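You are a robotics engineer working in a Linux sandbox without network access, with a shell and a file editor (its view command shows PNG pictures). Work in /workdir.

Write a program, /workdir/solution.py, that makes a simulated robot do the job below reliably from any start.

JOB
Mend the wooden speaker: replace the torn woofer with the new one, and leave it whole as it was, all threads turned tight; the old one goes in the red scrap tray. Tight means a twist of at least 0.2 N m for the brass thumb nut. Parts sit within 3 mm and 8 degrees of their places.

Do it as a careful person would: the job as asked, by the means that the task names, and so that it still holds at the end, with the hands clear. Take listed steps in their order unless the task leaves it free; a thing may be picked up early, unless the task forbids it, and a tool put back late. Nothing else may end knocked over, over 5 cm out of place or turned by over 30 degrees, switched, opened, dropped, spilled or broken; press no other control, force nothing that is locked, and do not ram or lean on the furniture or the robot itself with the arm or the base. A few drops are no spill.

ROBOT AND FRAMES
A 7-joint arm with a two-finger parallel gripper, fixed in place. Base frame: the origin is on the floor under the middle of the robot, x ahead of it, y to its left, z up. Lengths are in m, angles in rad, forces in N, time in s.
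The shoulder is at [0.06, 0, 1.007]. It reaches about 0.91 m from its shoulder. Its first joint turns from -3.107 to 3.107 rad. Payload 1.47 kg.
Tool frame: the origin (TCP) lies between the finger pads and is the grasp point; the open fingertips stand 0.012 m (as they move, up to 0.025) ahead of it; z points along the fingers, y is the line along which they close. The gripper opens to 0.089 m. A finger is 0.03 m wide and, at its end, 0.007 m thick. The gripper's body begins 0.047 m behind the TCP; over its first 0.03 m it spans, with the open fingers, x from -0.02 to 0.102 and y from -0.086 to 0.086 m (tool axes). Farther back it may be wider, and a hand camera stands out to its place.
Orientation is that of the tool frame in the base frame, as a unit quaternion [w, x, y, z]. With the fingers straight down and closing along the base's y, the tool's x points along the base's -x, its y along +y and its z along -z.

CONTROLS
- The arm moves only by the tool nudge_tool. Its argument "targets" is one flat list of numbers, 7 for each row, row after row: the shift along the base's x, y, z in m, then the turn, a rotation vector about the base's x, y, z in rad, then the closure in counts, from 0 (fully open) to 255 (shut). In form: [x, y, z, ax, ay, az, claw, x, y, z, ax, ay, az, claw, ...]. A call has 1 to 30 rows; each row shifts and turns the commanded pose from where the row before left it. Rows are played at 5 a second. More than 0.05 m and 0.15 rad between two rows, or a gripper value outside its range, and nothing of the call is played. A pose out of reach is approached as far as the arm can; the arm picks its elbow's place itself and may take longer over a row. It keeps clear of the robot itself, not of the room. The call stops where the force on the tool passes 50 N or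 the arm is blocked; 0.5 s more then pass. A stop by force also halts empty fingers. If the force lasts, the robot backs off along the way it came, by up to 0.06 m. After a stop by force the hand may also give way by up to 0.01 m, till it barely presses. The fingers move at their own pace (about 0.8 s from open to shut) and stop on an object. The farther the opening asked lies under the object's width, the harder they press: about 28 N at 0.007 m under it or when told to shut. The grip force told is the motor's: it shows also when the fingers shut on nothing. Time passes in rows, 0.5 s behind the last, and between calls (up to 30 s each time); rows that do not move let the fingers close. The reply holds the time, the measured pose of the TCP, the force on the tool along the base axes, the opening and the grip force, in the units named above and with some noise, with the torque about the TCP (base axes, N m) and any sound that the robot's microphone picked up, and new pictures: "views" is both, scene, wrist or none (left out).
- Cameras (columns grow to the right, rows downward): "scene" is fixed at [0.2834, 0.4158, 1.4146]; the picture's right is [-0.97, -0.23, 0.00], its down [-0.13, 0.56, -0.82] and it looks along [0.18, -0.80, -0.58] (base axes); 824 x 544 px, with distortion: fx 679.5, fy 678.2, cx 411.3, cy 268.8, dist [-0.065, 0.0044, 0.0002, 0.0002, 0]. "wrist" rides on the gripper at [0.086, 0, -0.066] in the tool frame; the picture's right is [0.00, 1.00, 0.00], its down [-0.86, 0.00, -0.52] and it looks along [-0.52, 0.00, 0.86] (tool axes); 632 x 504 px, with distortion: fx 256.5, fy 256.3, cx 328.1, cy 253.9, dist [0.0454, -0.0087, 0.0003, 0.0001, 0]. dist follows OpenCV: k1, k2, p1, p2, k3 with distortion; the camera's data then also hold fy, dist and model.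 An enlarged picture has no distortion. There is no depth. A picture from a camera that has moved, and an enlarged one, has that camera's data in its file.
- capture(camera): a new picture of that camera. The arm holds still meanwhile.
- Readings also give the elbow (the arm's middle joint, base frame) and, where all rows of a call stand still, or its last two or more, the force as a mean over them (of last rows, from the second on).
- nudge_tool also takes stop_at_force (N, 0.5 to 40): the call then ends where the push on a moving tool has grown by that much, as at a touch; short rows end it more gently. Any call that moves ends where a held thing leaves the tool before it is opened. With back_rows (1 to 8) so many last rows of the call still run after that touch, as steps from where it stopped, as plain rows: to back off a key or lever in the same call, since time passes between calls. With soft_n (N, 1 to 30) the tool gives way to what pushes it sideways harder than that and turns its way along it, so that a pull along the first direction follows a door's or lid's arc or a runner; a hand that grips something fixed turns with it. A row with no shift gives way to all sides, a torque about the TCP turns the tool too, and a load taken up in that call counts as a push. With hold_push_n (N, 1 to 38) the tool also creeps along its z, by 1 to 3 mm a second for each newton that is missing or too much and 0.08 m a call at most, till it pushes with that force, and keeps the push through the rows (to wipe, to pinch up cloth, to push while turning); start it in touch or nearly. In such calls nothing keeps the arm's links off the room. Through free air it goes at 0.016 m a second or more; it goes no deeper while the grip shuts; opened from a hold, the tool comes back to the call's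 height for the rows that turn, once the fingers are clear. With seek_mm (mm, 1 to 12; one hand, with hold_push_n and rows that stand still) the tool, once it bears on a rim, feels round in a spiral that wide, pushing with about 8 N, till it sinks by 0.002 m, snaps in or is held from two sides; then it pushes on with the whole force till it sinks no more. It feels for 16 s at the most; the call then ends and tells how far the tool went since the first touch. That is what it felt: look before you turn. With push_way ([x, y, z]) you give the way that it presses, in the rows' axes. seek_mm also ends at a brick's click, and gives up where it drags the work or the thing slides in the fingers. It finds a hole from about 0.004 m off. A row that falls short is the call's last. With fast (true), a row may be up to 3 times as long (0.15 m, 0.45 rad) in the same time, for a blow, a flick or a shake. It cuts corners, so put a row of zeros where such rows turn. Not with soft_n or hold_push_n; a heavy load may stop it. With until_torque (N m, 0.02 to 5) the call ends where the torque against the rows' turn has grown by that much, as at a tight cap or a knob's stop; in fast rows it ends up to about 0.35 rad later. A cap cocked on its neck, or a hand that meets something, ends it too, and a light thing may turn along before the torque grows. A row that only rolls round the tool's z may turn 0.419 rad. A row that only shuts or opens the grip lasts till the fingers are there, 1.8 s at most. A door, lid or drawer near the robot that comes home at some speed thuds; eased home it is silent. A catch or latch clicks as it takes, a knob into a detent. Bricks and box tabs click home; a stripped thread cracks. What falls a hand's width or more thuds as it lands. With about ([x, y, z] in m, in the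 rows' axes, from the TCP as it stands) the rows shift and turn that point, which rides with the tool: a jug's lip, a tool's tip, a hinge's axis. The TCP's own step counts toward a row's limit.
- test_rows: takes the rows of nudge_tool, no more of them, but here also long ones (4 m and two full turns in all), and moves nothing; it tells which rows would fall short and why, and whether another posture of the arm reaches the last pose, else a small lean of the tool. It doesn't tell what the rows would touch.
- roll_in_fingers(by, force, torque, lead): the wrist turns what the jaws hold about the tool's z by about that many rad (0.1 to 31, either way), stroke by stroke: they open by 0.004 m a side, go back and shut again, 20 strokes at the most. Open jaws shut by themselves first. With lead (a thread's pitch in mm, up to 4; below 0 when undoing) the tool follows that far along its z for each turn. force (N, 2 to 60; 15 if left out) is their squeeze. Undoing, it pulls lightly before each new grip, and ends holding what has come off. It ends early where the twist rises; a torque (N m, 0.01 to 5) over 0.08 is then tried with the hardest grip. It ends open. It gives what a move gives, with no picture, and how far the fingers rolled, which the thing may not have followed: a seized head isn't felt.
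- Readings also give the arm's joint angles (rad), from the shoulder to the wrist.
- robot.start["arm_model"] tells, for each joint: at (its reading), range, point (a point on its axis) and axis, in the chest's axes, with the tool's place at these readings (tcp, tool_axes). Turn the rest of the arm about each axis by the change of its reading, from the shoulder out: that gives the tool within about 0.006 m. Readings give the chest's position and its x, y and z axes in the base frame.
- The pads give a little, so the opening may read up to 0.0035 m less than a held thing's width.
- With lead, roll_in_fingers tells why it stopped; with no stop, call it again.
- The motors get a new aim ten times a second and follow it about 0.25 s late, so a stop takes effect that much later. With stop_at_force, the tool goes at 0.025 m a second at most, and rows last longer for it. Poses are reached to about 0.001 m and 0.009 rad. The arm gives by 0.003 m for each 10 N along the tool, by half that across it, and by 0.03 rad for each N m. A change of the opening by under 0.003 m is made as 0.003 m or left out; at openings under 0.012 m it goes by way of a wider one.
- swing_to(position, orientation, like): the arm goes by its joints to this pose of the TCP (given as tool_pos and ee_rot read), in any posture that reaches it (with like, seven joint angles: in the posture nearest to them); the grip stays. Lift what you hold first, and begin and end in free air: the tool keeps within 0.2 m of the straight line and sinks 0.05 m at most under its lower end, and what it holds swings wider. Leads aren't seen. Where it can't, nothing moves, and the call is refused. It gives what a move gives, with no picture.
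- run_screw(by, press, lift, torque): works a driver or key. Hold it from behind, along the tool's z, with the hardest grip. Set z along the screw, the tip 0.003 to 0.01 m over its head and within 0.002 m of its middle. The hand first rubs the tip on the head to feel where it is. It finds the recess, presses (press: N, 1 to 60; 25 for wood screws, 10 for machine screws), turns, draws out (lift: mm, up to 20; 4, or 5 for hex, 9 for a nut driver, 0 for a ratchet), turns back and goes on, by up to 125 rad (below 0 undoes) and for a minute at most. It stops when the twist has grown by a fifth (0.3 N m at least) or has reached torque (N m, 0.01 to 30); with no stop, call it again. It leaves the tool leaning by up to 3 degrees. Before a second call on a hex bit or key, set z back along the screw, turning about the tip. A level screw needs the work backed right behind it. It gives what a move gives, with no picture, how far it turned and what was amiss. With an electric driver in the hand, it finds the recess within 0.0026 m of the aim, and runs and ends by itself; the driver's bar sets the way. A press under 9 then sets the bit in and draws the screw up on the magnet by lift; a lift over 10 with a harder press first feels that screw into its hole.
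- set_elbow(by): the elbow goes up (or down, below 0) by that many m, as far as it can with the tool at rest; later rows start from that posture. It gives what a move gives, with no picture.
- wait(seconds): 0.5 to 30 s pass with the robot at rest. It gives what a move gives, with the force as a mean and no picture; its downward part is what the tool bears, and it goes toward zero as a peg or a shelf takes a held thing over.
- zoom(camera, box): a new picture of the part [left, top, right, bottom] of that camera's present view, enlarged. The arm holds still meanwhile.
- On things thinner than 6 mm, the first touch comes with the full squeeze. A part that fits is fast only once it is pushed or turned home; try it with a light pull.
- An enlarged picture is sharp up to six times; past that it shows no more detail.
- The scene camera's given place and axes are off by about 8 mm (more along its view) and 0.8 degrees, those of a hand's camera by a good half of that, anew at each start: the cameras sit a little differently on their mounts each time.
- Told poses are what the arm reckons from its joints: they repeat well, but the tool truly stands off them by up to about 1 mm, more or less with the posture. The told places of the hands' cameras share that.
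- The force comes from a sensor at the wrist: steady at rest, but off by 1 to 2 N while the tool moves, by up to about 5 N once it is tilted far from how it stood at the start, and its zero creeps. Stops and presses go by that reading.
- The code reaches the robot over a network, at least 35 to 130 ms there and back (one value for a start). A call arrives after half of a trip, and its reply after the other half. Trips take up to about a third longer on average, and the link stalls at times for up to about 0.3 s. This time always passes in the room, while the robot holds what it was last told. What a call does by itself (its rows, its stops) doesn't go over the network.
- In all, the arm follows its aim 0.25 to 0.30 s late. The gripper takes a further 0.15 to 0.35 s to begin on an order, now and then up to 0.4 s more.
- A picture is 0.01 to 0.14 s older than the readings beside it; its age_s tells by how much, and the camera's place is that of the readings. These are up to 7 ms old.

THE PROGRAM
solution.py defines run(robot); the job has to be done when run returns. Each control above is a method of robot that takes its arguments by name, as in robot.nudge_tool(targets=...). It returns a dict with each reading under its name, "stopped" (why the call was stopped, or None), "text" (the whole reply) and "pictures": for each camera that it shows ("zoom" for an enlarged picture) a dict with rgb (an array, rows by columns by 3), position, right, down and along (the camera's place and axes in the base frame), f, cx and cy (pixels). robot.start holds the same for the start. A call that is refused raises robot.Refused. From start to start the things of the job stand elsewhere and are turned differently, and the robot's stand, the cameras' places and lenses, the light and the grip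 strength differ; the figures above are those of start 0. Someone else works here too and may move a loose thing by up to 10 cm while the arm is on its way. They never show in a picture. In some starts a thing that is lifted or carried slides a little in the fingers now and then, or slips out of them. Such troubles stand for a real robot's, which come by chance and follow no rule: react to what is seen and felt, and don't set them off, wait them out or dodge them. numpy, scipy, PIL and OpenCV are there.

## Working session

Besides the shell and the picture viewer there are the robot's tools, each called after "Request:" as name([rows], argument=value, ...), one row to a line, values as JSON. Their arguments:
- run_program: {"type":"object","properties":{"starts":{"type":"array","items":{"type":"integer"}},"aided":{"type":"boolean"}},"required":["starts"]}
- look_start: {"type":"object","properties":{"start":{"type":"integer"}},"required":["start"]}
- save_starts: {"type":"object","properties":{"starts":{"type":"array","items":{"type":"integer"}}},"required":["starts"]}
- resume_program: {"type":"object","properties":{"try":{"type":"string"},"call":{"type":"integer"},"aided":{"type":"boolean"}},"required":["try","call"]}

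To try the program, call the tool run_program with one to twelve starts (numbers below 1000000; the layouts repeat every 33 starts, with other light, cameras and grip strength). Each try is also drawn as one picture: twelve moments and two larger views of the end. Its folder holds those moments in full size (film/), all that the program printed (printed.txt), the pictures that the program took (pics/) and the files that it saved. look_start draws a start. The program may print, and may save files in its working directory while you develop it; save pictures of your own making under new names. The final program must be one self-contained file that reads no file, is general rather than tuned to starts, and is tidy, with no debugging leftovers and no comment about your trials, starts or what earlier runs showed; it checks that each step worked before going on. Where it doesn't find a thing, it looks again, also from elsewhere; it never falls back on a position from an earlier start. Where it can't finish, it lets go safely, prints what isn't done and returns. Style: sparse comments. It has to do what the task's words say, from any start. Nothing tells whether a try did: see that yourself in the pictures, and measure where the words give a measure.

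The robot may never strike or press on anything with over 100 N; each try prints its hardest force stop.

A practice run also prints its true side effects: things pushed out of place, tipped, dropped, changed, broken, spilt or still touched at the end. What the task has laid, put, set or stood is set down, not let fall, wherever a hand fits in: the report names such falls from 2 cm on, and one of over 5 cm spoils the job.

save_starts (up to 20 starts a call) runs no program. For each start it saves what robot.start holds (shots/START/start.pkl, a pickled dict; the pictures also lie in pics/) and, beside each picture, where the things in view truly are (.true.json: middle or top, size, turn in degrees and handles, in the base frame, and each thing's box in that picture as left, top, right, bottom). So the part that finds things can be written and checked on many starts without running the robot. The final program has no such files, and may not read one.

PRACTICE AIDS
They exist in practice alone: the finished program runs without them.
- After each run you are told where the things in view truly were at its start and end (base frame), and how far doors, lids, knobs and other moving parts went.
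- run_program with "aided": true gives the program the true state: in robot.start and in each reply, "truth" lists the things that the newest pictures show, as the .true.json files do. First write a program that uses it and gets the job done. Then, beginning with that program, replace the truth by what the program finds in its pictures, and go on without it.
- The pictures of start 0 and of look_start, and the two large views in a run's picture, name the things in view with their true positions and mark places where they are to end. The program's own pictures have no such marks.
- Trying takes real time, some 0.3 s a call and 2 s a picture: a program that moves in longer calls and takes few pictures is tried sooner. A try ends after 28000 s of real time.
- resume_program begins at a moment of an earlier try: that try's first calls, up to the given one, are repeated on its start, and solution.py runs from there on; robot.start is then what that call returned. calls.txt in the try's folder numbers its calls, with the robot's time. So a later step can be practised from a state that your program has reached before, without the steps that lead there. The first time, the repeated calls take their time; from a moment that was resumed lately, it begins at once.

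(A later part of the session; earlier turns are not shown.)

```bash
cd /workdir && cat src/e_eye.py
```

```text
# ---------------------------------------------------------------- finding things

def colour_of(rgb):
    red, green, blue = np.moveaxis(np.asarray(rgb, float) + 4, -1, 0)
    deep_red = (red > 1.75 * green) & (red > 1.6 * blue) & (green < 1.4 * blue)
    glare = (green > 180) & (blue > 0.85 * red) | (green > 235)
    return {"deep red": deep_red,
            "red": glare | deep_red | (red > 1.25 * green) & (green < 1.08 * blue),
            "brass": glare | (green > 1.3 * blue) & (red > 0.95 * green),
            "black": glare | (red < 1.25 * green) & (green < 1.25 * blue)}


def best_of(found):
    return max([(None, 0.0), *found], key=lambda pose_and_score: pose_and_score[1])


class Eye:
    """The hand's camera: its place on the gripper, and what its pictures show."""

    def __init__(self, arm):
        self.arm = arm
        picture = arm.robot.start["pictures"]["wrist"]
        camera = frame(picture["position"])
        camera[:3, :3] = Rotation.from_matrix(
            np.stack([picture["right"], picture["down"], picture["along"]], 1)).as_matrix()
        self.mount = inv(arm.tool) @ camera
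        self.lens = View(picture, arm.tool, arm.opening, self.mount)

    def into(self, view, T=np.eye(4)):
        return inv(view.tool @ self.mount) @ T

    def look(self, points=None, margin=0.012):
        """A picture; enlarged round the given points if there are any."""
        arm, box = self.arm, None
        if points is not None:
            near = apply(self.into(arm), points)
            u = self.lens.pixels(near)
            u = u[(u[:, 0] > -999) & (near[:, 2] > 0.02)]
            if len(u):
                pad = margin * self.lens.focal[0] / np.median(near[:, 2])
                low, high = np.maximum(u.min(0) - pad, 0), np.minimum(u.max(0) + pad, self.lens.size)
                share = max(*(high - low) / self.lens.size, 0.2)
                if share < 0.75:
                    size = share * self.lens.size
                    corner = np.clip((low + high - size) / 2, 0, self.lens.size - size)
                    box = [int(v) for v in (*corner, *corner + size)]
        reply = arm.robot.zoom(camera="wrist", box=box) if box else arm.robot.capture(camera="wrist")
        keep(reply, arm, self.mount)  #dbg
        return View(next(iter(reply["pictures"].values())), arm.tool, arm.opening, self.mount)

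    def top_view(self, view, image, centre, span, cell):
        """The picture laid flat on the level of centre: grid points, values, and which are seen."""
        ticks = np.arange(-round(span / cell), round(span / cell) + 1) * cell
        grid = np.dstack([*np.meshgrid(ticks, ticks), np.zeros((len(ticks),) * 2)]) + centre
        u = view.pixels(apply(self.into(view), grid))
        return grid, view.sample(image, u), view.sample(view.clear, u) > 0

    def guesses(self, view, part, centre, span, count):
        """Likely places for the centre of a part's circles, at the height of centre."""
        radii = part.rings[1]
        distance = np.linalg.norm(apply(self.into(view), centre))
        cell = max(0.8 * distance / view.focal[0], min(radii[0] / 14, 2 * MM), span / 400)
        grid, tone, seen = self.top_view(view, view.tone, centre, span + radii[0], cell)
        edges = cv2.GaussianBlur(edge_field(tone, view.grain) * seen[..., None], (0, 0), 1.0)
        half = int(max(radii) / cell) + 2
        x, y = np.meshgrid(*[np.arange(-half, half + 1)] * 2)
        band = sum(np.maximum(0, 1 - abs(np.hypot(x, y) - r / cell)) for r in radii)
        angle = 2 * np.arctan2(y, x)
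        votes = sum(cv2.filter2D(edges[..., k], -1, band * wave(angle), borderType=cv2.BORDER_CONSTANT)
                    for k, wave in enumerate((np.cos, np.sin)))
        votes[np.linalg.norm(grid - centre, axis=2) > span] = 0
        peaks = (votes == ndimage.maximum_filter(votes, 7)) & (votes > 0)
        return grid[peaks][np.argsort(-votes[peaks])[:count]]

    def refine(self, views, shape, T, sigma, spans):
        """The pose near T that fits the pictures best; sigma: doubt in x, y, z and about them."""
        sights = [(view, shape, lambda x, C=self.into(view, T): C @ frame(x[:3], x[3:])) for view in views]
        x = fit(sights, np.zeros(6), np.maximum(sigma, 1e-6), spans)
        return T @ frame(x[:3], x[3:])

    def score(self, views, shape, poses, blur=0):
        return np.divide(*sum(view.match(shape, self.into(view, poses), blur) for view in views))

    def rating(self, views, part, T):
        """The score, allowing for small errors; for a small part, less what it would score on the clutter beside it."""
        def best(shifts):
            shifts = frames(np.pad(shifts, ((0, 0), (0, 4))))
            tallies = [view.match(part.shape, shifts @ self.into(view, T)) for view in views]
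            return np.divide(*sum(one[:, np.argmax(np.divide(*one))] for one in tallies))

        near = best(np.mgrid[-5:6, -5:6].reshape(2, -1).T * 0.2 * MM)
        return 1.5 * near - best(circle(0, 0, 0, 3 * MM, 32)[:, :2]) if part.small else near

    def sees(self, view, points):
        """The pixels of these points, and which of them show."""
        near = apply(self.into(view), points)
        cells = view.cells(view.pixels(near))
        return cells, view.depth[cells] > np.maximum(near[..., 2], 0)

    def coloured(self, views, part, points):
        """For each point, in what share of the pictures that show it it has the part's colour."""
        hits, looks = 0.0, 0.1
        for view in views:
            cells, seen = self.sees(view, points)
            hits, looks = hits + seen * colour_of(view.rgb[cells]).get(part.colour, True), looks + seen
        return hits / looks

    def changes(self, old, new, part):
        """Where a picture has the part's colour and differs from an earlier one from the same place."""
        lens = np.array([[new.focal[0], 0, new.centre[0]], [0, new.focal[1], new.centre[1]], [0, 0, 1]])
        step = self.into(new, old.tool @ self.mount)
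        warp = lens @ (step[:3, :3] + np.outer(step[:3, 3], (0, 0, 1 / 0.3))) @ inv(lens)
        before = cv2.warpPerspective(old.tone, warp, new.size.tolist(), borderMode=cv2.BORDER_REPLICATE)
        before *= np.median((new.tone + 0.01) / (before + 0.01), (0, 1))
        square = np.ones((3, 3), np.uint8)
        excess = np.maximum(cv2.erode(before, square) - new.tone, new.tone - cv2.dilate(before, square))
        return (excess.max(2) > 0.05) & colour_of(new.rgb).get(part.colour, True)

    def track(self, views, part, T, sizes, pivot=None):
        """The pose and score of a part that may have left T by shifts and turns of these sizes."""
        pivot = T if pivot is None else pivot
        random, shifts = np.random.default_rng(0), np.zeros((1, 6))
        pixels = MM * views[0].focal[0] / np.linalg.norm(self.into(views[0], T)[:3, 3])
        sparse = part.shape[::1 + len(part.shape) // 150]
        for spread, blur, kept in ((1, 0.8, 60), (0.3, 0.5, 30), (0.15, 0.3, 15), (0.08, 0.2, 1)):
            shifts = np.repeat(shifts, 3000 // len(shifts), 0)
            shifts += random.uniform(-spread, spread, shifts.shape) * sizes
            poses = pivot @ frames(shifts) @ inv(pivot) @ T
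            order = np.argsort(-self.score(views, sparse, poses, round(blur * pixels, 1)))
            shifts = shifts[order[:kept]]
        sigma = np.ravel(np.abs(np.reshape(sizes, (2, 3)) @ (inv(pivot) @ T)[:3, :3])) / 3
        spans = np.array([2, 1, 0.6] if part.repeat else [1, 0.5]) * MM
        stayed, shifted = (self.refine(views, part.shape, P, sigma, spans) for P in (T, poses[order[0]]))
        scores = self.score(views, part.shape, np.array([stayed, shifted]))
        return (shifted, scores[1]) if scores[1] > scores[0] + 0.04 else (stayed, scores[0])

    def scan(self, views, part, middles, others, random):
        """Likely poses of a part that lies anyhow, with its circles' centre near one of these points."""
        middles = middles[self.coloured(views, part, middles) > 0.7] if part.small else middles
        if not len(middles):
            return []
        size, count = part.size[0], min(20 * len(middles), 150000)
        tilts = abs(random.normal(0, 0.55 if part.small else 0.75, count)) * (random.random(count) < 0.7)
        tilts += random.choice([0, np.pi / 2, np.pi], count) * part.small
        turns = np.stack([random.uniform(0, 2 * np.pi, count), tilts, random.uniform(0, 2 * np.pi, count)], 1)
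        poses = frames(np.hstack([random.choice(middles, count), Rotation.from_euler("ZYZ", turns).as_rotvec()]))
        to_foot = frame(-part.middle())
        sparse = placed(to_foot, part.shape[::1 + len(part.shape) // 60])
        pixels = views[0].focal[0] / np.linalg.norm(apply(self.into(views[0]), middles.mean(0)))
        reach = 1.5 * MM + 0.06 * size
        for kept in (3000, 1500, 600, 300, 150, 60, 30):
            scores = np.divide(*sum(view.nearness(sparse, self.into(view, poses), reach * pixels) for view in views))
            order = np.argsort(-scores)[:kept + 6000]
            sunk = -room(spread_out(poses[order], sparse[:, :3]), others).min(1) - 0.5 * reach - MM
            best = poses[order[np.argsort(np.maximum(sunk, 0) / 0.02 - scores[order])[:kept]]]
            poses = np.repeat(best, 4 + 12000 // kept, 0)
            steps = random.normal(0, 0.7 * reach, (len(poses), 6)) / np.repeat((1, 0.6 * size), 3)
            steps[::4, 5] *= 10
            poses = np.concatenate([best, poses @ frames(steps)])
            reach *= 0.72
        turned = best[0] @ np.array([frame(turn=(np.pi, 0, 0))] if part.small else
                                    [level(0, 0, 0, yaw) for yaw in np.arange(0.2, 6.1, 0.03)]) @ to_foot
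        return [best[0] @ to_foot, turned[np.argmax(self.score(views, part.shape, turned, 1.0))]]

    def confirm(self, views, part, poses):
        """The best of these poses after a fine fit, and its rating."""
        size = part.size[0]
        sizes = np.array([1, 1, 1, 1 / size, 1 / size, bool(part.repeat) / size]) * (MM + 0.02 * size)
        inside = join(*[circle(0, 0, z, 0.7 * size, 16) for z in np.linspace(0, part.size[2], 3)])[:, :3]
        poses = [self.track(views, part, T, sizes, T @ frame(part.middle()))[0] for T in poses]
        return best_of((T, self.rating(views, part, T)) for T in poses
                       if not part.small or self.coloured(views, part, apply(T, inside)).mean() > 0.35)

    def search(self, view, part, near, span, count=6, barred=lambda T: False):
        """The best pose, and its score, of a part standing level at the height of near."""
        middle = np.array(part.rings[0])
        yaws = np.arange(0, part.repeat, 0.03) if part.repeat else [0.0]
        centre = np.array([*near[:2], near[2] + middle[2]])
        best = None, 0.0
        for place in self.guesses(view, part, centre, span + middle[0], count):
            poses = np.array([level(*place, yaw) @ frame(-middle) for yaw in yaws])
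            T = poses[np.argmax(self.score([view], part.shape, poses, 1.0))]
            if barred(T):
                continue
            size = min(part.size[0] / 4, 3 * MM)
            T = self.refine([view], part.shape, T, (4 * MM, 4 * MM, 2 * MM, 0, 0, 0.05 * bool(part.repeat)),
                            (size, size / 2, size / 3))
            score = self.score([view], part.shape, T)
            if score > best[1]:
                best = T, score
        return best

    def search_tray(self, view, tray, near, span):
        centre = np.array([*near[:2], TABLE + tray.rings[0][2]])
        grid, rgb, seen = self.top_view(view, view.rgb, centre, span + 0.12, 2 * MM)
        labels, count = ndimage.label(ndimage.binary_closing(colour_of(rgb)["deep red"] & seen, iterations=2))
        sizes = np.bincount(labels.ravel(), minlength=count + 1) * (2 * MM) ** 2
        poses = [] if tray.pose is None else [tray.pose]
        for label in np.flatnonzero(sizes[1:] > 0.008) + 1:
            middle, (a, b), angle = cv2.minAreaRect(grid[labels == label][:, :2].astype(np.float32))
            if abs(max(a, b) - 2 * tray.size[0]) < 0.03 and abs(min(a, b) - 2 * tray.size[1]) < 0.03:
                poses.append(level(*middle, TABLE, np.radians(angle + 90 * (b > a))))
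        poses = [self.refine([view], tray.shape, T, (0.01, 0.01, 2 * MM, 0, 0, 0.1), (8 * MM, 4 * MM, 2 * MM))
                 for T in poses]
        return best_of((T, self.score([view], tray.shape, T)) for T in poses)

    def calibrate(self, shape, sightings):
        """Finds the camera's true place on the hand, and a thing's pose, from several views of it."""
        corners = np.array([(0.1 * a, 0.07 * b, 0.1) for a in SIDES for b in SIDES])
        seen = [apply(self.into(view, T), corners) for view, T in sightings]
        first = sightings[0][1]
        start = np.array([0] * 6 + [*first[:2, 3], TABLE, yaw_of(first)])
        sigma = np.array([0.01] * 3 + [0.015] * 3 + [0.03, 0.03, 0.2 * MM, 0.1])

        def pose(view):
            return lambda x: inv(view.tool @ self.mount @ frame(x[:3], x[3:6])) @ level(*x[6:])

        def misses(x):
            apart = [apply(pose(view)(x), corners) - points for (view, _), points in zip(sightings, seen)]
            return np.concatenate([np.ravel(apart) / MM, (x - start) / sigma])

        x = least_squares(misses, start, x_scale=sigma, loss="soft_l1").x
        log('calib0', x * 1000, np.abs(misses(x)[:-10]).max())  #dbg
        x = fit([(view, shape, pose(view)) for view, _ in sightings], x, sigma, np.array([2, 1, 0.7, 0.7]) * MM)
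        log('calib1', x * 1000)  #dbg
        self.mount = self.mount @ frame(x[:3], x[3:6])
        return level(*x[6:])
```

```bash
cd /workdir && cat src/f_bench.py
```

```text
# ---------------------------------------------------------------- room on the benches

CELL = 5 * MM
HAND_BODY = (-0.04, 0.13, 0.072)
GREEN_MAT = (-0.333, -0.13)
MARGINS = (0.02, 0.012, 0.006)


def covers(T, points, back, front, side):
    local = apply(inv(level(*T[:3, 3], yaw_of(T))), points)
    return (local[..., 0] > back) & (local[..., 0] < front) & (abs(local[..., 1]) < side)


def footprint(part, T, points, margin):
    return covers(T, points, -part.size[0] - margin, part.size[0] + margin, part.size[1] + margin)


def hand_points(opening):
    """Points on the fingers, the gripper's body and the wrist, in the tool frame."""
    heights = (0.025, 0.019, 0.012, 0.004, -0.005, -0.015, -0.025, -0.035)
    thickness = np.interp(heights, (-0.035, -0.015, 0, 0.025), (0.034, 0.02, 0.011, 0.0075))
    return np.array([*[(x, side * (opening / 2 + y), z) for x in np.linspace(-0.015, 0.015, 5)
                       for z, outer in zip(heights, thickness) for y in (0, outer) for side in SIDES],
                     *product(np.linspace(-0.024, 0.102, 8), np.linspace(-0.06, 0.06, 8), [-0.047]),
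                     *join(*[circle(0, 0, z, 0.042, 12) for z in np.linspace(-0.07, -0.29, 10)])[:, :3],
                     *product((-0.07, 0), np.linspace(-0.13, 0.13, 9), (-0.2, -0.23, -0.26, -0.29))])


def room(points, things):
    """How far points are from the bench and from these things, up to 0.03; below 0 inside them."""
    least = np.minimum(points[..., 2] - TABLE, 0.03)
    for thing in things:
        low, high = apply(thing.pose, (0, 0, thing.size[2] / 2)) + np.outer((-1, 1), [0.03 + np.hypot(*thing.size[:2])])
        near = np.all([(points[..., k] > low[k]) & (points[..., k] < high[k]) for k in range(3)], 0)
        least[near] = np.minimum(least[near], distance(thing.body, apply(inv(thing.pose), points[near])))
    return least


def spread(image):
    """By how much the values differ round each cell."""
    square = np.ones((3, 3), np.uint8)
    return (cv2.dilate(image, square) - cv2.erode(image, square)).max(2)


def looks_bare(tone, clear, wood):
    """The cells that have the bench's colour, or lie in light or shade with no edge between."""
    hue = -np.diff(tone)
    off = np.minimum(*[np.linalg.norm(hue - known, axis=2) for known in (wood, wood + GREEN_MAT)])
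    plain = clear & (off < 0.07) & (tone.max(2) < np.log(250))
    smooth = ndimage.binary_opening(clear & (off < 0.25) & (spread(tone) < 0.17) & (spread(hue) < 0.07), iterations=2)
    return plain | ndimage.binary_propagation(ndimage.binary_erosion(plain & smooth, iterations=3), mask=smooth)


def hull(cells, shape):
    inside = np.zeros(shape, np.uint8)
    if len(cells):
        cv2.fillConvexPoly(inside, cv2.convexHull(cells[:, ::-1].astype(np.int32)), 1)
    return inside > 0


class Bench:
    """A map of the bare bench top, and of how high the rest may stand."""

    def __init__(self, eye, views, cabinet, tray, things):
        self.eye, self.cabinet, self.things = eye, cabinet, things
        tones, seen = [], []
        for view in views:
            self.grid, rgb, clear = eye.top_view(view, cv2.GaussianBlur(view.rgb, (0, 0), 1.2),
                                                 np.array([*SHOULDER[:2], TABLE]), 0.95, CELL)
            tones.append(np.log(rgb + np.float32(4)))
            seen.append(clear)
        tones, seen = np.array(tones), np.array(seen)
        around = footprint(tray, tray.pose, self.grid, 0.05) & ~footprint(tray, tray.pose, self.grid, 0.015)
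        wood = np.median(-np.diff(tones[seen & around]), 0)
        bares = np.array([looks_bare(tone, clear, wood) for tone, clear in zip(tones, seen)])
        labels, _ = ndimage.label(ndimage.binary_opening(bares.sum(0) > 0.45 * seen.sum(0), iterations=2))
        self.bare = (labels > 0) & (np.bincount(labels.ravel())[labels] * CELL ** 2 > 0.008)
        cells = np.argwhere(self.bare)
        self.top = hull(cells, self.bare.shape)
        self.brink = np.exp(-ndimage.distance_transform_edt(self.top) * CELL / 0.07)

        behind = hull(np.vstack([cells, 4 * cells - 3 * (len(self.bare) // 2)]), self.bare.shape)
        clutter = ndimage.binary_opening(behind & ~self.bare & seen.any(0), iterations=2) & ~self.occupied(None, 0.04)
        self.heights = clutter * ndimage.maximum_filter(self.carve(clutter, views, bares & self.bare), 7)

    def carve(self, solid, views, bares):
        """How high things may stand: no higher than where a picture shows bare bench behind them."""
        heights = np.zeros(solid.shape)
        for z in np.arange(0.01, 0.29, 0.01):
            heights[solid] = z + 0.02
            for view, bare in zip(views, bares):
                camera = (view.tool @ self.eye.mount)[:3, 3]
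                beyond = camera + (self.grid - camera) * (camera[2] - TABLE) / (camera[2] - TABLE - z)
                solid = solid & ~bare[self.cells(beyond)]
        return heights

    def cells(self, points):
        index = np.round((points[..., :2] - self.grid[0, 0, :2]) / CELL).astype(int)
        return tuple(np.moveaxis(np.clip(index, 0, len(self.grid) - 1), -1, 0)[::-1])

    def occupied(self, without, margin):
        return np.any([footprint(thing, thing.pose, self.grid, margin) for thing in self.besides(without)], 0)

    def relief(self, without):
        """Heights with each thing taken as a block."""
        heights = self.heights.copy()
        for thing in self.besides(without):
            here = footprint(thing, thing.pose, self.grid, 0.005)
            heights[here] = np.maximum(heights[here], thing.size[2])
        return heights

    def besides(self, part):
        return [thing for thing in self.things if thing is not part]

    def terrain(self, points, without):
        """The height of the known things' surfaces at these places."""
        columns = points[..., None, :] * (1, 1, 0) + np.outer(TABLE + np.arange(0, 0.14, 0.005), (0, 0, 1))
        return (columns[..., 2] * (room(columns, self.besides(without)) < 2 * MM)).max(-1)

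    def clash(self, tools, opening, things):
        """For each tool pose: about how many mm the hand is too near these things, plus a price for unknown ones."""
        local = hand_points(opening)
        points = np.float32(spread_out(tools, local))
        short = np.where(local[:, 2] > -0.04, MM, 7 * MM) - room(points, things)
        unknown = TABLE + self.heights[self.cells(points)] > np.maximum(points[..., 2], TABLE + MM)
        return np.logaddexp(0, short.max(1) / MM) + 2 * unknown.any(1) + 10 * unknown.mean(1)

    def bar(self, part, T):
        self.bare &= ~footprint(part, T, self.grid, 0.02)

    def crowding(self, tool, part):
        """The area under the gripper's body on which something may stand too high."""
        high = TABLE + self.relief(part) > tool[2, 3] + 0.043
        return (covers(tool, self.grid, *HAND_BODY) & high).sum() * CELL ** 2

    def reserved(self, without, margin):
        return np.any([footprint(thing, thing.spot, self.grid, margin) for thing in self.besides(without)
                       if thing.spot is not None] + [np.zeros_like(self.bare)], 0)

    def find_spot(self, part, grip, near, margin, heed_plans=True):
        """A pose for a part on bare bench, with room for the hand, and a way to it clear of the bench's edge."""
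        busy = ~self.bare | self.occupied(part, 0.012) | self.reserved(part, 0.012) & heed_plans
        high = self.relief(part) > grip[2, 3] + 0.043
        half, spots = len(self.grid) // 2, []
        patch = self.grid[half - 45:half + 46, half - 45:half + 46] - self.grid[half, half]
        for yaw in np.arange(0, 2 * np.pi, np.pi / 18):
            T = level(0, 0, 0, yaw)
            base = footprint(part, T, patch, margin) | covers(T @ grip, patch, -0.018 - margin, 0.018 + margin,
                                                              part.opening / 2 + 0.012 + margin)
            blocked = sum(cv2.filter2D(np.float32(area), -1, np.float32(kernel))
                          for area, kernel in ((busy, base), (high, covers(T @ grip, patch, *HAND_BODY))))
            places = self.grid[(blocked < 0.5) & (radius(self.grid) < 0.69) & (abs(bearing(self.grid)) < SWEEP_LIMIT)]
            spots.append(frames(np.hstack([places, 0 * places])) @ T)
        spots = np.concatenate(spots)
        spots = spots[workable(spots @ grip, 0.1)]
        if not len(spots):
            return None
        roll, way = roll_of(spots @ grip), spots[:, :3, 3] - near[:3, 3]
        brink = np.mean([self.brink[self.cells(near[:3, 3] + share * way)] for share in (0.15, 0.3, 0.6, 1, 1)], 0)
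        cost = (np.linalg.norm(way[:, :2], axis=1) + (2.0 if part.small else 0.5) * brink
                + 0.03 * abs(roll - roll_of(near)) + 0.5 * tilt_of(grip) ** 2 * abs(roll))
        best = np.argsort(cost)[np.unique(np.geomspace(1, len(cost), 10000).astype(int)) - 1]
        clash = self.clash(raised(spots[best] @ grip, 5 * MM), part.opening, self.besides(part))
        cost = cost[best] + clash * (30 if part.small and tilt_of(grip) > 0.5 else 0.3)
        return spots[best[np.argmin(cost)]] if cost.min() < 10 else None

    def screens(self, part):
        return [thing for thing in self.besides(part) if thing.name != "wire guard"]

    def shade(self, view, part):
        """Tells a picture how far each pixel sees before it meets a known thing."""
        camera, rays = view.tool @ self.eye.mount, view.rays(4)
        depth, going = np.full(rays.shape[:2], 0.05), np.ones(rays.shape[:2], bool)
        for _ in range(60):
            free = room(apply(camera, rays[going] * depth[going, None]), self.screens(part))
            depth[going] += np.maximum(free, 1.5 * MM) / np.linalg.norm(rays[going], axis=1)
            going[going] = free > 0
        view.depth = view.clear * cv2.resize(np.float32(depth + 3 * MM + 9 * going), view.size.tolist(),
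                                             interpolation=cv2.INTER_NEAREST)
        return view

    def hidden(self, part, place, tool):
        """Whether a known thing stands between the camera and a part at this place."""
        return room(np.linspace(place, (tool @ self.eye.mount)[:3, 3], 60)[3:], self.screens(part)).min() < 0

    def chances(self, part, comparisons):
        """For each cell, how likely it is that a lost part lies there, going by what has changed in pictures."""
        points = np.dstack([self.grid[..., :2], self.terrain(self.grid, part) + part.size[2] / 2])
        hits, looks = 0.15, 0.5
        for old, poses, new in comparisons:
            cells, seen = self.eye.sees(self.shade(new, part), points)
            for thing, then in zip(self.things, poses):
                if thing is not part and np.linalg.norm((then - thing.pose)[:3, 3]) > 5 * MM:
                    for T in (then, thing.pose):
                        seen &= ~footprint(thing, T, self.grid, 0.005 + 0.6 * thing.size[2])
            changed = cv2.blur(np.float32(self.eye.changes(old, new, part)), (3, 3))[cells] * seen
            patches = ndimage.maximum_filter(ndimage.uniform_filter(changed, round(2 * part.size[1] / CELL)), 3)
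            hits, looks = hits + np.minimum(1, 2.5 * patches) * seen, looks + seen
        return hits / looks * (self.top | self.occupied(part, 0)) * (radius(self.grid) < 0.97)

    def taken(self, part, points):
        """Which points lie in round things of the part's size, that must not be taken for it."""
        twins = [apply(other.pose, (0, 0, other.size[2] - 0.008)) for other in self.besides(part)
                 if other.has_knob() and (part.small or other.size == part.size)]
        if part.small:
            twins += [apply(self.cabinet.pose, (*at, 0.086)) for at in SOCKETS]
        reach = 0.009 if part.small else 0.05
        return sum((np.linalg.norm(points - twin, axis=-1) < reach for twin in twins), np.zeros(points.shape[:-1])) > 0

    def resting_places(self, part, place, span, random):
        """Random points round a place at which a part's middle could be."""
        points = random.uniform((-span, -span, 0.003), (span, span, 0.16), (600000, 3)) + (*place[:2], TABLE)
        if not part.small:
            points[::4, 2] = TABLE + part.middle()[2]
            return points[(room(points, self.besides(part)) > -0.016) & ~self.taken(part, points)]
        free = room(points, self.besides(part))
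        on_clutter = points[:, 2] < TABLE + self.heights[self.cells(points)] + 0.01
        return points[((free < 0.0155) | on_clutter) & (free > -2 * MM) & ~self.taken(part, points)]
```

```bash
cd /workdir && sed -n 1,400p src/g_job.py
```

```text
# ---------------------------------------------------------------- the job

FOUND = 0.42
SEEN = 0.27
ROLL_STEP = 0.415
ROLL_STOP = 2.85
THREAD_TURNS = 6.3
TWIST = 0.32
SLACK = 0.01
GIVE = 0.8 * MM             # how far the arm may yield to each newton


class Job:
    def __init__(self, robot):
        self.arm = Arm(robot)
        self.eye = Eye(self.arm)
        self.cabinet, self.tray = cabinet_part(), tray_part()
        self.torn, self.woofer = woofer_part("torn woofer"), woofer_part("new woofer")
        self.ring, self.guard = ring_part(), guard_part()
        self.nuts = [nut_part(side) for side in SIDES]
        self.caps = [cap_part("red", -1), cap_part("black", 1)]
        self.fitted = [self.torn, self.ring, *self.nuts, *self.caps, self.guard]
        self.things = [self.cabinet, self.tray, self.woofer, *self.fitted]
        self.bench = None
        self.held = self.hold = self.astray = None
        self.width = self.opening = 0.0
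        self.memories, self.tried, self.decoys = [], [], []
        self.random = np.random.default_rng(0)

    def steps(self):
        # Both nuts go on before either is tightened, or the ring tips up and jams.
        return [(self.survey, self.cabinet),
                *[(self.take_off, part) for part in (self.guard, *self.caps, *self.nuts, self.ring)],
                (self.scrap, self.torn),
                *[(self.put_on, part) for part in (self.woofer, self.ring, *self.nuts)],
                *[(self.tighten, nut) for nut in (self.nuts[1], *self.nuts)],
                *[(self.put_on, part) for part in (*self.caps, self.guard)]]

    def attempt(self, step, part):
        for tries in range(8):
            try:
                if tries:
                    self.recover(part, tries > 2)
                return step(part)
            except Retry as trouble:
                log('RETRY', trouble, brief(self.arm))  #dbg
                print(f"{trouble}; trying again")
        raise Unfinished("one step went wrong time after time")

    def recover(self, part, move):
        safe = self.holding() and part not in self.fitted and not self.astray
        self.astray = None if safe or part is self.cabinet else self.held or self.astray or part
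        self.empty_hand()
        if self.bench:
            self.locate(self.cabinet)
        if self.astray:
            self.retrieve(self.astray, move)
        self.astray = None

    def empty_hand(self):
        part = self.held
        if self.holding() and part not in self.fitted:
            self.arm.rise(part.mesh + 0.01, 4 * MM, stop_at_force=12)
            self.lay_aside(part)
        elif part:
            self.let_go()

    def withdraw(self):
        for _ in range(2):
            try:
                self.empty_hand()
            except (Retry, Unfinished):
                pass
        if self.held:
            self.lower(moved_to(self.arm.tool, (*self.arm.tool[:2, 3], TABLE + self.held.grip[2])), 4)
            self.let_go()
        self.arm.rise(max(0.0, TABLE + 0.26 - self.arm.height), 0.04)

    # ------------------------------------------------------------ getting about

    def cruise(self):
        """A height of the TCP at which the hand and what it holds pass over the speaker."""
        tallest = 0.14 if self.guard in self.fitted else self.cabinet.size[2]
        if self.astray:
            tallest += 1.2 * self.astray.size[0]
        if not self.held:
            return TABLE + tallest + 0.047
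        return TABLE + tallest + self.held.grip[2] + (0.012 if self.held.small else 0.02)

    def go(self, T):
        if not self.arm.travel(T, self.cruise(), 0.02 if self.held else 0.038):
            raise Retry("the hand was stopped on its way")

    def lower(self, T, force):
        """Straight down until the hand bears on something; tells how far above T that was."""
        arm, near, aim = self.arm, raised(T, 5 * MM), raised(T, -4 * MM - force * GIVE)
        if arm.height < near[2, 3] + MM or arm.move(near, 3 * MM, stop_at_force=force):
            if arm.move(aim, 1.5 * MM, stop_at_force=force):
                arm.rise(arm.height - aim[2, 3])
        log('lower', force, (arm.tool[:3, 3] - T[:3, 3]) * 1000, brief(arm))  #dbg
        return arm.height - T[2, 3]

    def viewpoint(self, place, size, yaw=None):
        T = hand((*place[:2], self.cruise()), bearing(place) if yaw is None else yaw)
        T = T @ frame((0.45 * min(size, 0.12) - 0.055, 0, 0))
        if workable(T, 0):
            return T
        if radius(place) < 0.5:
            return hand(polar(max(radius(place), 0.33), bearing(place), self.cruise()), bearing(place))
        return within_reach(hand(polar(radius(place) - 0.12, bearing(place), self.cruise() + 0.03),
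                                 bearing(place), 0.6))

    def look_at(self, part, margin=0.015):
        return self.eye.look(apply(part.pose, part.shape[:, :3]), margin)

    def look_round(self, place, size):
        """Three pictures of a place, from different sides."""
        tools = [within_reach(self.viewpoint(place, size, bearing(place) + turn) @ frame((x, y, 0)))
                 for turn in (0, 1.4, -1.4, 2.5, -2.5) for x, y in ((-0.01, 0.08), (-0.01, -0.08), (0.06, 0), (0, 0))]
        views = []
        for T in sorted(tools, key=lambda T: bool(self.bench.hidden(place, T))):
            far = all(gap(T @ self.eye.mount, view.tool @ self.eye.mount) > 0.05 for view in views)
            if len(views) < 3 and far and radius(T[:3, 3]) > 0.31:
                self.go(T)
                self.arm.rest()
                views.append(self.eye.look(circle(*place, size, 12)[:, :3], 0.4 * size))
        return views

    def remember(self, view):
        """Keeps a picture, and where things stood in it, to compare with later."""
        self.memories.append((view, [thing.pose for thing in self.things]))

    def revisit(self, view):
        self.arm.set_claw(view.opening)
        self.go(view.tool)
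        self.arm.settle(view.tool, MM)
        return self.eye.look()

    # ------------------------------------------------------------ the cabinet

    def seat(self, part):
        return self.cabinet.pose @ part.seat

    def place_cabinet(self, T):
        self.cabinet.pose = level(*T[:2, 3], TABLE, yaw_of(T))
        for part in self.fitted:
            part.pose = self.seat(part) @ part.off

    def set_on_cabinet(self, part, T):
        part.pose, part.off = T, inv(self.seat(part)) @ T
        if part not in self.fitted:
            self.fitted.append(part)

    def bore(self):
        filled = self.torn in self.fitted or self.woofer in self.fitted
        return circle(BORE, 0, 0.0843, 0.04, 60) if filled else circle(BORE, 0, 0.082, 0.0468, 60)

    def speaker(self):
        """The cabinet with what is on it, as one thing to look for."""
        shapes = [self.cabinet.shape]
        if self.ring in self.fitted:
            shapes += [circle(BORE, 0, 0.098, r, 70) for r in self.ring.rings[1]]
        else:
            shapes.append(self.bore())
        if self.guard in self.fitted:
            shapes.append(circle(0, 0, 0.14, 0.011, 36))
        return replace(self.cabinet, shape=join(*shapes))

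    def marks(self):
        """The sharp edges by which the cabinet's place is measured."""
        shapes = [circle(*TWEETER, 0.026, 48), circle(*TWEETER, 0.0123, 20), self.bore()]
        shapes += [circle(a * 0.107, b * 0.072, 0.092, 0.0032, 10) for a in SIDES for b in SIDES
                   if self.guard not in self.fitted]
        for nut in self.nuts:
            x, y, z = nut.seat[:3, 3]
            bare = join(rod((x, y, z + 0.002), (x, y, 0.111), 8, 0.003), circle(x, y, 0.113, 0.002, 10))
            shapes.append(placed(nut.seat @ nut.off, nut.shape) if nut in self.fitted else bare)
        return join(*shapes)

    def measure_cabinet(self, view, T):
        return self.eye.refine([view], self.marks(), T, (MM, MM, 0.3 * MM, 0, 0, 0.01), np.array([1.5, 0.8, 0.6]) * MM)

    # ------------------------------------------------------------ finding

    def sweep(self, bearings, reach=0.43):
        views = []
        for angle in sorted(set(np.clip(bearings, -SWEEP_LIMIT, SWEEP_LIMIT)),
                            reverse=bool(bearing(self.arm.tool[:3, 3]) > np.mean(bearings))):
            self.go(hand(polar(reach, angle, TABLE + 0.34), angle, 0.72))
            views.append(self.eye.look())
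        return views

    def search(self, view, part, near, span):
        """A part's best pose and score on the bench, away from the things that it could be taken for."""
        if part is self.tray:
            return self.eye.search_tray(view, part, near, span)
        if part is self.cabinet:
            return self.eye.search(view, self.speaker(), near, span)
        others = [other for other in self.things if other is not part and other.pose is not None
                  and (other is self.cabinet or other.size == part.size)]
        return self.eye.search(view, part, near, span, count=6 if part.repeat else 20, barred=lambda T: any(
            footprint(other, other.pose, T[:3, 3], 0) for other in others))

    def spot_in(self, views, part, errors=(0,)):
        T, score = best_of(self.search(view, part, polar(0.6, bearing(view.tool[:3, 3]), TABLE + dz), 0.45)
                           for view in views for dz in errors)
        log('spot_in', part.name, pp(T), round(score, 2))  #dbg
        return level(*T[:2, 3], TABLE, yaw_of(T)) if score > FOUND else None

    def survey(self, cabinet):
        arm, scene = self.arm, self.arm.robot.start["pictures"]["scene"]
        eye, way = np.array(scene["position"]), np.array(scene["along"])
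        middle, here = bearing(eye + way * (TABLE - eye[2]) / way[2]), bearing(arm.tool[:3, 3])
        arm.rise(max(0.0, TABLE + 0.3 - arm.height))
        arm.swing(hand(polar(0.43, here, TABLE + 0.34), here, 0.72))
        views, missing, measured = [], "the speaker", False
        for offsets, reach in (((-1, -0.5, 0, 0.5, 1), 0.43), ((-1.45, -0.25, 0.75, 1.45), 0.38),
                               ((-2, -0.75, 0.25, 1.25, 2), 0.5)):
            views += self.sweep(middle + np.array(offsets), reach)
            if not measured:
                cabinet.pose = self.spot_in(views, cabinet, np.arange(-2, 3) * 5 * MM)
                measured = cabinet.pose is not None and self.calibrate()
            if not measured:
                continue
            for view in views:
                view.mask(self.eye.mount)
            self.tray.pose, self.woofer.pose = self.spot_in(views, self.tray), self.spot_in(views, self.woofer)
            if self.tray.pose is None or self.woofer.pose is None:
                missing = "the scrap tray" if self.tray.pose is None else "the new woofer"
                continue
            self.bench = Bench(self.eye, views, cabinet, self.tray, self.things)
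            if any(self.plan_spots(margin) for margin in (MARGINS[:1] if len(views) <= 5 else MARGINS)):
                for view in views:
                    self.remember(view)
                return
            missing = "room to lay the parts aside"
        raise Unfinished(missing + " was not found")

    def calibrate(self):
        speaker, sightings = self.speaker(), []
        for k, roll in enumerate((-0.8, -2.3, 2.3, 0.8)):
            place = speaker.pose[:3, 3]
            T = hand((*place[:2], TABLE + 0.215), bearing(place) - roll) @ frame((0, 0.035 * (-1) ** k, 0))
            self.go(within_reach(T))
            self.arm.rest()
            view = self.look_at(speaker, 0.02)
            T, score = best_of(self.eye.search(view, speaker, place + (0, 0, dz), 0.13)
                               for dz in np.arange(-4, 5) * 4 * MM)
            log('calib view', pp(T), round(score, 2), self.arm.joints)  #dbg
            if score > FOUND:
                T = self.eye.refine([view], speaker.shape, T, [5 * MM] * 3 + [0.01] * 3, np.array([3, 2, 1]) * MM)
                speaker.pose = level(*T[:2, 3], TABLE, yaw_of(T))
                sightings = [(v, P) for v, P in sightings if gap(P, T) < 0.04] + [(view, T)]
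        if len(sightings) < 3:
            return False
        shape = join(self.marks(), placed(self.guard.seat, self.guard.shape),
                     *[circle(BORE, 0, 0.098, r, 70) for r in self.ring.rings[1]])
        self.place_cabinet(self.eye.calibrate(shape, sightings))
        for view, _ in sightings:  #dbg
            log('residual', diff(self.cabinet.pose, self.measure_cabinet(view, self.cabinet.pose)))  #dbg
        return True

    def locate(self, part, yaw=None):
        """Looks closely at a thing that stands on the bench, and hunts for it if it has gone."""
        for misses in range(8):
            self.go(self.viewpoint(part.pose[:3, 3], part.size[0], yaw))
            self.arm.rest()
            view, old = self.look_at(part, 0.02), part.pose
            T, score = self.search(view, part, (*old[:2, 3], TABLE), 0.025)
            log('locate', part.name, pp(T), round(score, 2), diff(old, T), truth(part, T))  #dbg
            if score < (SEEN if part.small else FOUND):
                if part.width:
                    raise Retry(f"the {part.name} is not where it was")
                self.hunt(part, misses)
                continue
            T = level(*T[:2, 3], TABLE, yaw_of(T))
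            if part is self.cabinet:
                T = self.measure_cabinet(view, T)
                log('   cabinet', diff(old, T))  #dbg
                if apart(part, old, T) > MM:
                    self.place_cabinet(T)
            else:
                part.pose = part.least_turned(T, old)
            if gap(old, T) < (3 * MM if part is self.cabinet else 0.012):
                if not self.astray:
                    self.remember(self.eye.look())
                return
        raise Unfinished(f"the {part.name} was not found")

    def hunt(self, part, round_):
        """Searches the bench round the place where a thing was last seen, from several sides."""
        place = part.pose[:3, 3]
        for out, side in ((0, 0), (0, 0.14), (0, -0.14), (-0.14, 0), (0.14, 0))[round_ % 3:]:
            r, angle = radius(place) + out, bearing(place) + side / radius(place)
            self.go(within_reach(hand(polar(max(r - 0.14, 0.32), angle, TABLE + 0.2 + part.size[0]), angle, 0.45)))
            self.arm.rest()
            T, score = self.search(self.eye.look(), part, polar(r, angle, TABLE), 0.17)
            log('hunt', part.name, pp(T), round(score, 2), truth(part, T))  #dbg
            if score > FOUND:
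                part.pose = level(*T[:2, 3], TABLE, yaw_of(T))
                if part is self.cabinet:
                    self.place_cabinet(T)
                return
        raise Unfinished(f"the {part.name} was not found")

    # ------------------------------------------------------------ room for the parts

    def plan_spots(self, margin):
        """Sets room aside for each part that will have to stand on the bench."""
        parts = [self.guard, self.ring, self.woofer, *self.nuts, *self.caps]
        for part in parts:
            part.spot = None
        for part in parts:
            grip = self.choose_grip(part)[0] if part is self.woofer else self.seat_grip(part)
            if part is not self.woofer or grip is not None and tilt_of(grip) > 0.01:
                part.spot = self.bench.find_spot(part, grip, self.seat(part) @ grip, margin)
                log('spot', part.name, pp(part.spot), margin)  #dbg
                if part.spot is None:
                    return False
        return True

    def free_spot(self, part, grip, near):
        spots = (self.bench.find_spot(part, grip, near, margin, heed) for heed in (True, False) for margin in MARGINS)
        return next((spot for spot in spots if spot is not None), None)

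    def lay_aside(self, part):
        """Puts the held part on a free spot, as nearly upright as the hand can turn it; tells whether it stands."""
        grips = [inv(self.hold)]
        stands = not part.small or (tilt_of(grips[0]) < 0.5 and self.hold[2, 2] < 0
                                   and self.hold[0, 2] > LEANS[0]
                                   and apply(grips[0], hand_points(self.width))[:, 2].min() > -MM)
        if not stands:
            under, price = part.landings(np.array(grips))
            grips = [hand(-under[k, 0], 0, LEANS[k]) for k in np.argsort(price[:, 0])]
        for grip in grips:
            spot = self.free_spot(part, grip, self.seat(part) @ grip if stands else self.arm.tool @ level(0, 0, 0, 1))
            if spot is not None:
                break
        else:
            raise Unfinished(f"there is no room to put the {part.name} down")
        log('aside', part.name, pp(spot), pp(spot @ grip), round(float(roll_of(spot @ grip)), 2), stands)  #dbg
        try:
            self.set_down(spot, None if stands else grip)
        except Retry:
            if self.holding():
                self.bench.bar(part, spot)
            raise
        part.spot = None
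        return stands

    # ------------------------------------------------------------ gripping

    def seat_grip(self, part):
        for grip in part.grips():
            if workable(self.seat(part) @ grip, part.mesh + 0.02):
                return grip
        raise Unfinished(f"the place of the {part.name} is out of reach")

    def choose_grip(self, part, goals=(), lift=0.03):
        """A grip, the pose to take the part in and the goal for it, with the most room for the hand."""
        seated = part in self.fitted
        options, least = [], None
        for rank, grip in enumerate(part.grips()):
            if least is not None and tilt_of(grip) > least + 0.01:
                break
            for goal in [T for T in goals if workable(T @ grip, lift)] if goals else [None]:
                for turned, pose in enumerate([part.pose] if seated else part.alike(part.pose)):
                    if workable(pose @ grip, 0.03 + part.mesh * seated):
                        least = tilt_of(grip)
                        ends = [T @ grip for T in (pose, goal) if T is not None]
                        cost = 0.1 * rank + 0.05 * abs(roll_of(ends[0]) - roll_of(ends[-1]))
                        cost += 0.15 * part.repeat * turned + 2000 * sum(self.bench.crowding(T, part) for T in ends)
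                        options.append((cost, grip, pose, goal))
        return min(options, key=lambda option: option[0])[1:] if options else (None, None, None)

    def holding(self):
        return bool(self.held) and (-3 if self.held.small else -5) < (self.arm.opening - self.width) / MM < 4

    def grasp(self, part, grip):
        arm = self.arm
        arm.set_claw(part.opening)
        self.go(raised(part.pose @ grip, 0.03))
        arm.settle(raised(part.pose @ grip, 0.03), 0.8 * MM)
        view = self.look_at(part)
        T, score = self.eye.track([view], part, part.pose, (5 * MM, 5 * MM, 0.3 * MM, 0, 0, 0.05 * bool(part.repeat)))
        log('last look', part.name, diff(part.pose, T), round(score, 2), truth(part, T))  #dbg
        if score < SEEN or gap(T, part.pose) > 4 * MM:
            raise Retry(f"the {part.name} is not where it was")
        if part not in self.fitted:
            part.pose = moved_to(T, (*T[:2, 3], part.pose[2, 3]))
        arm.settle(raised(part.pose @ grip, 0.03), 0.8 * MM)
        self.close_on(part, part.pose @ grip, part.width)

    def close_on(self, part, tool, width):
        arm, start = self.arm, self.arm.tool
        self.width, self.opening = width, arm.opening
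        if arm.move(tool, 4 * MM, stop_at_force=5):
            arm.settle(tool, 0.6 * MM)
```

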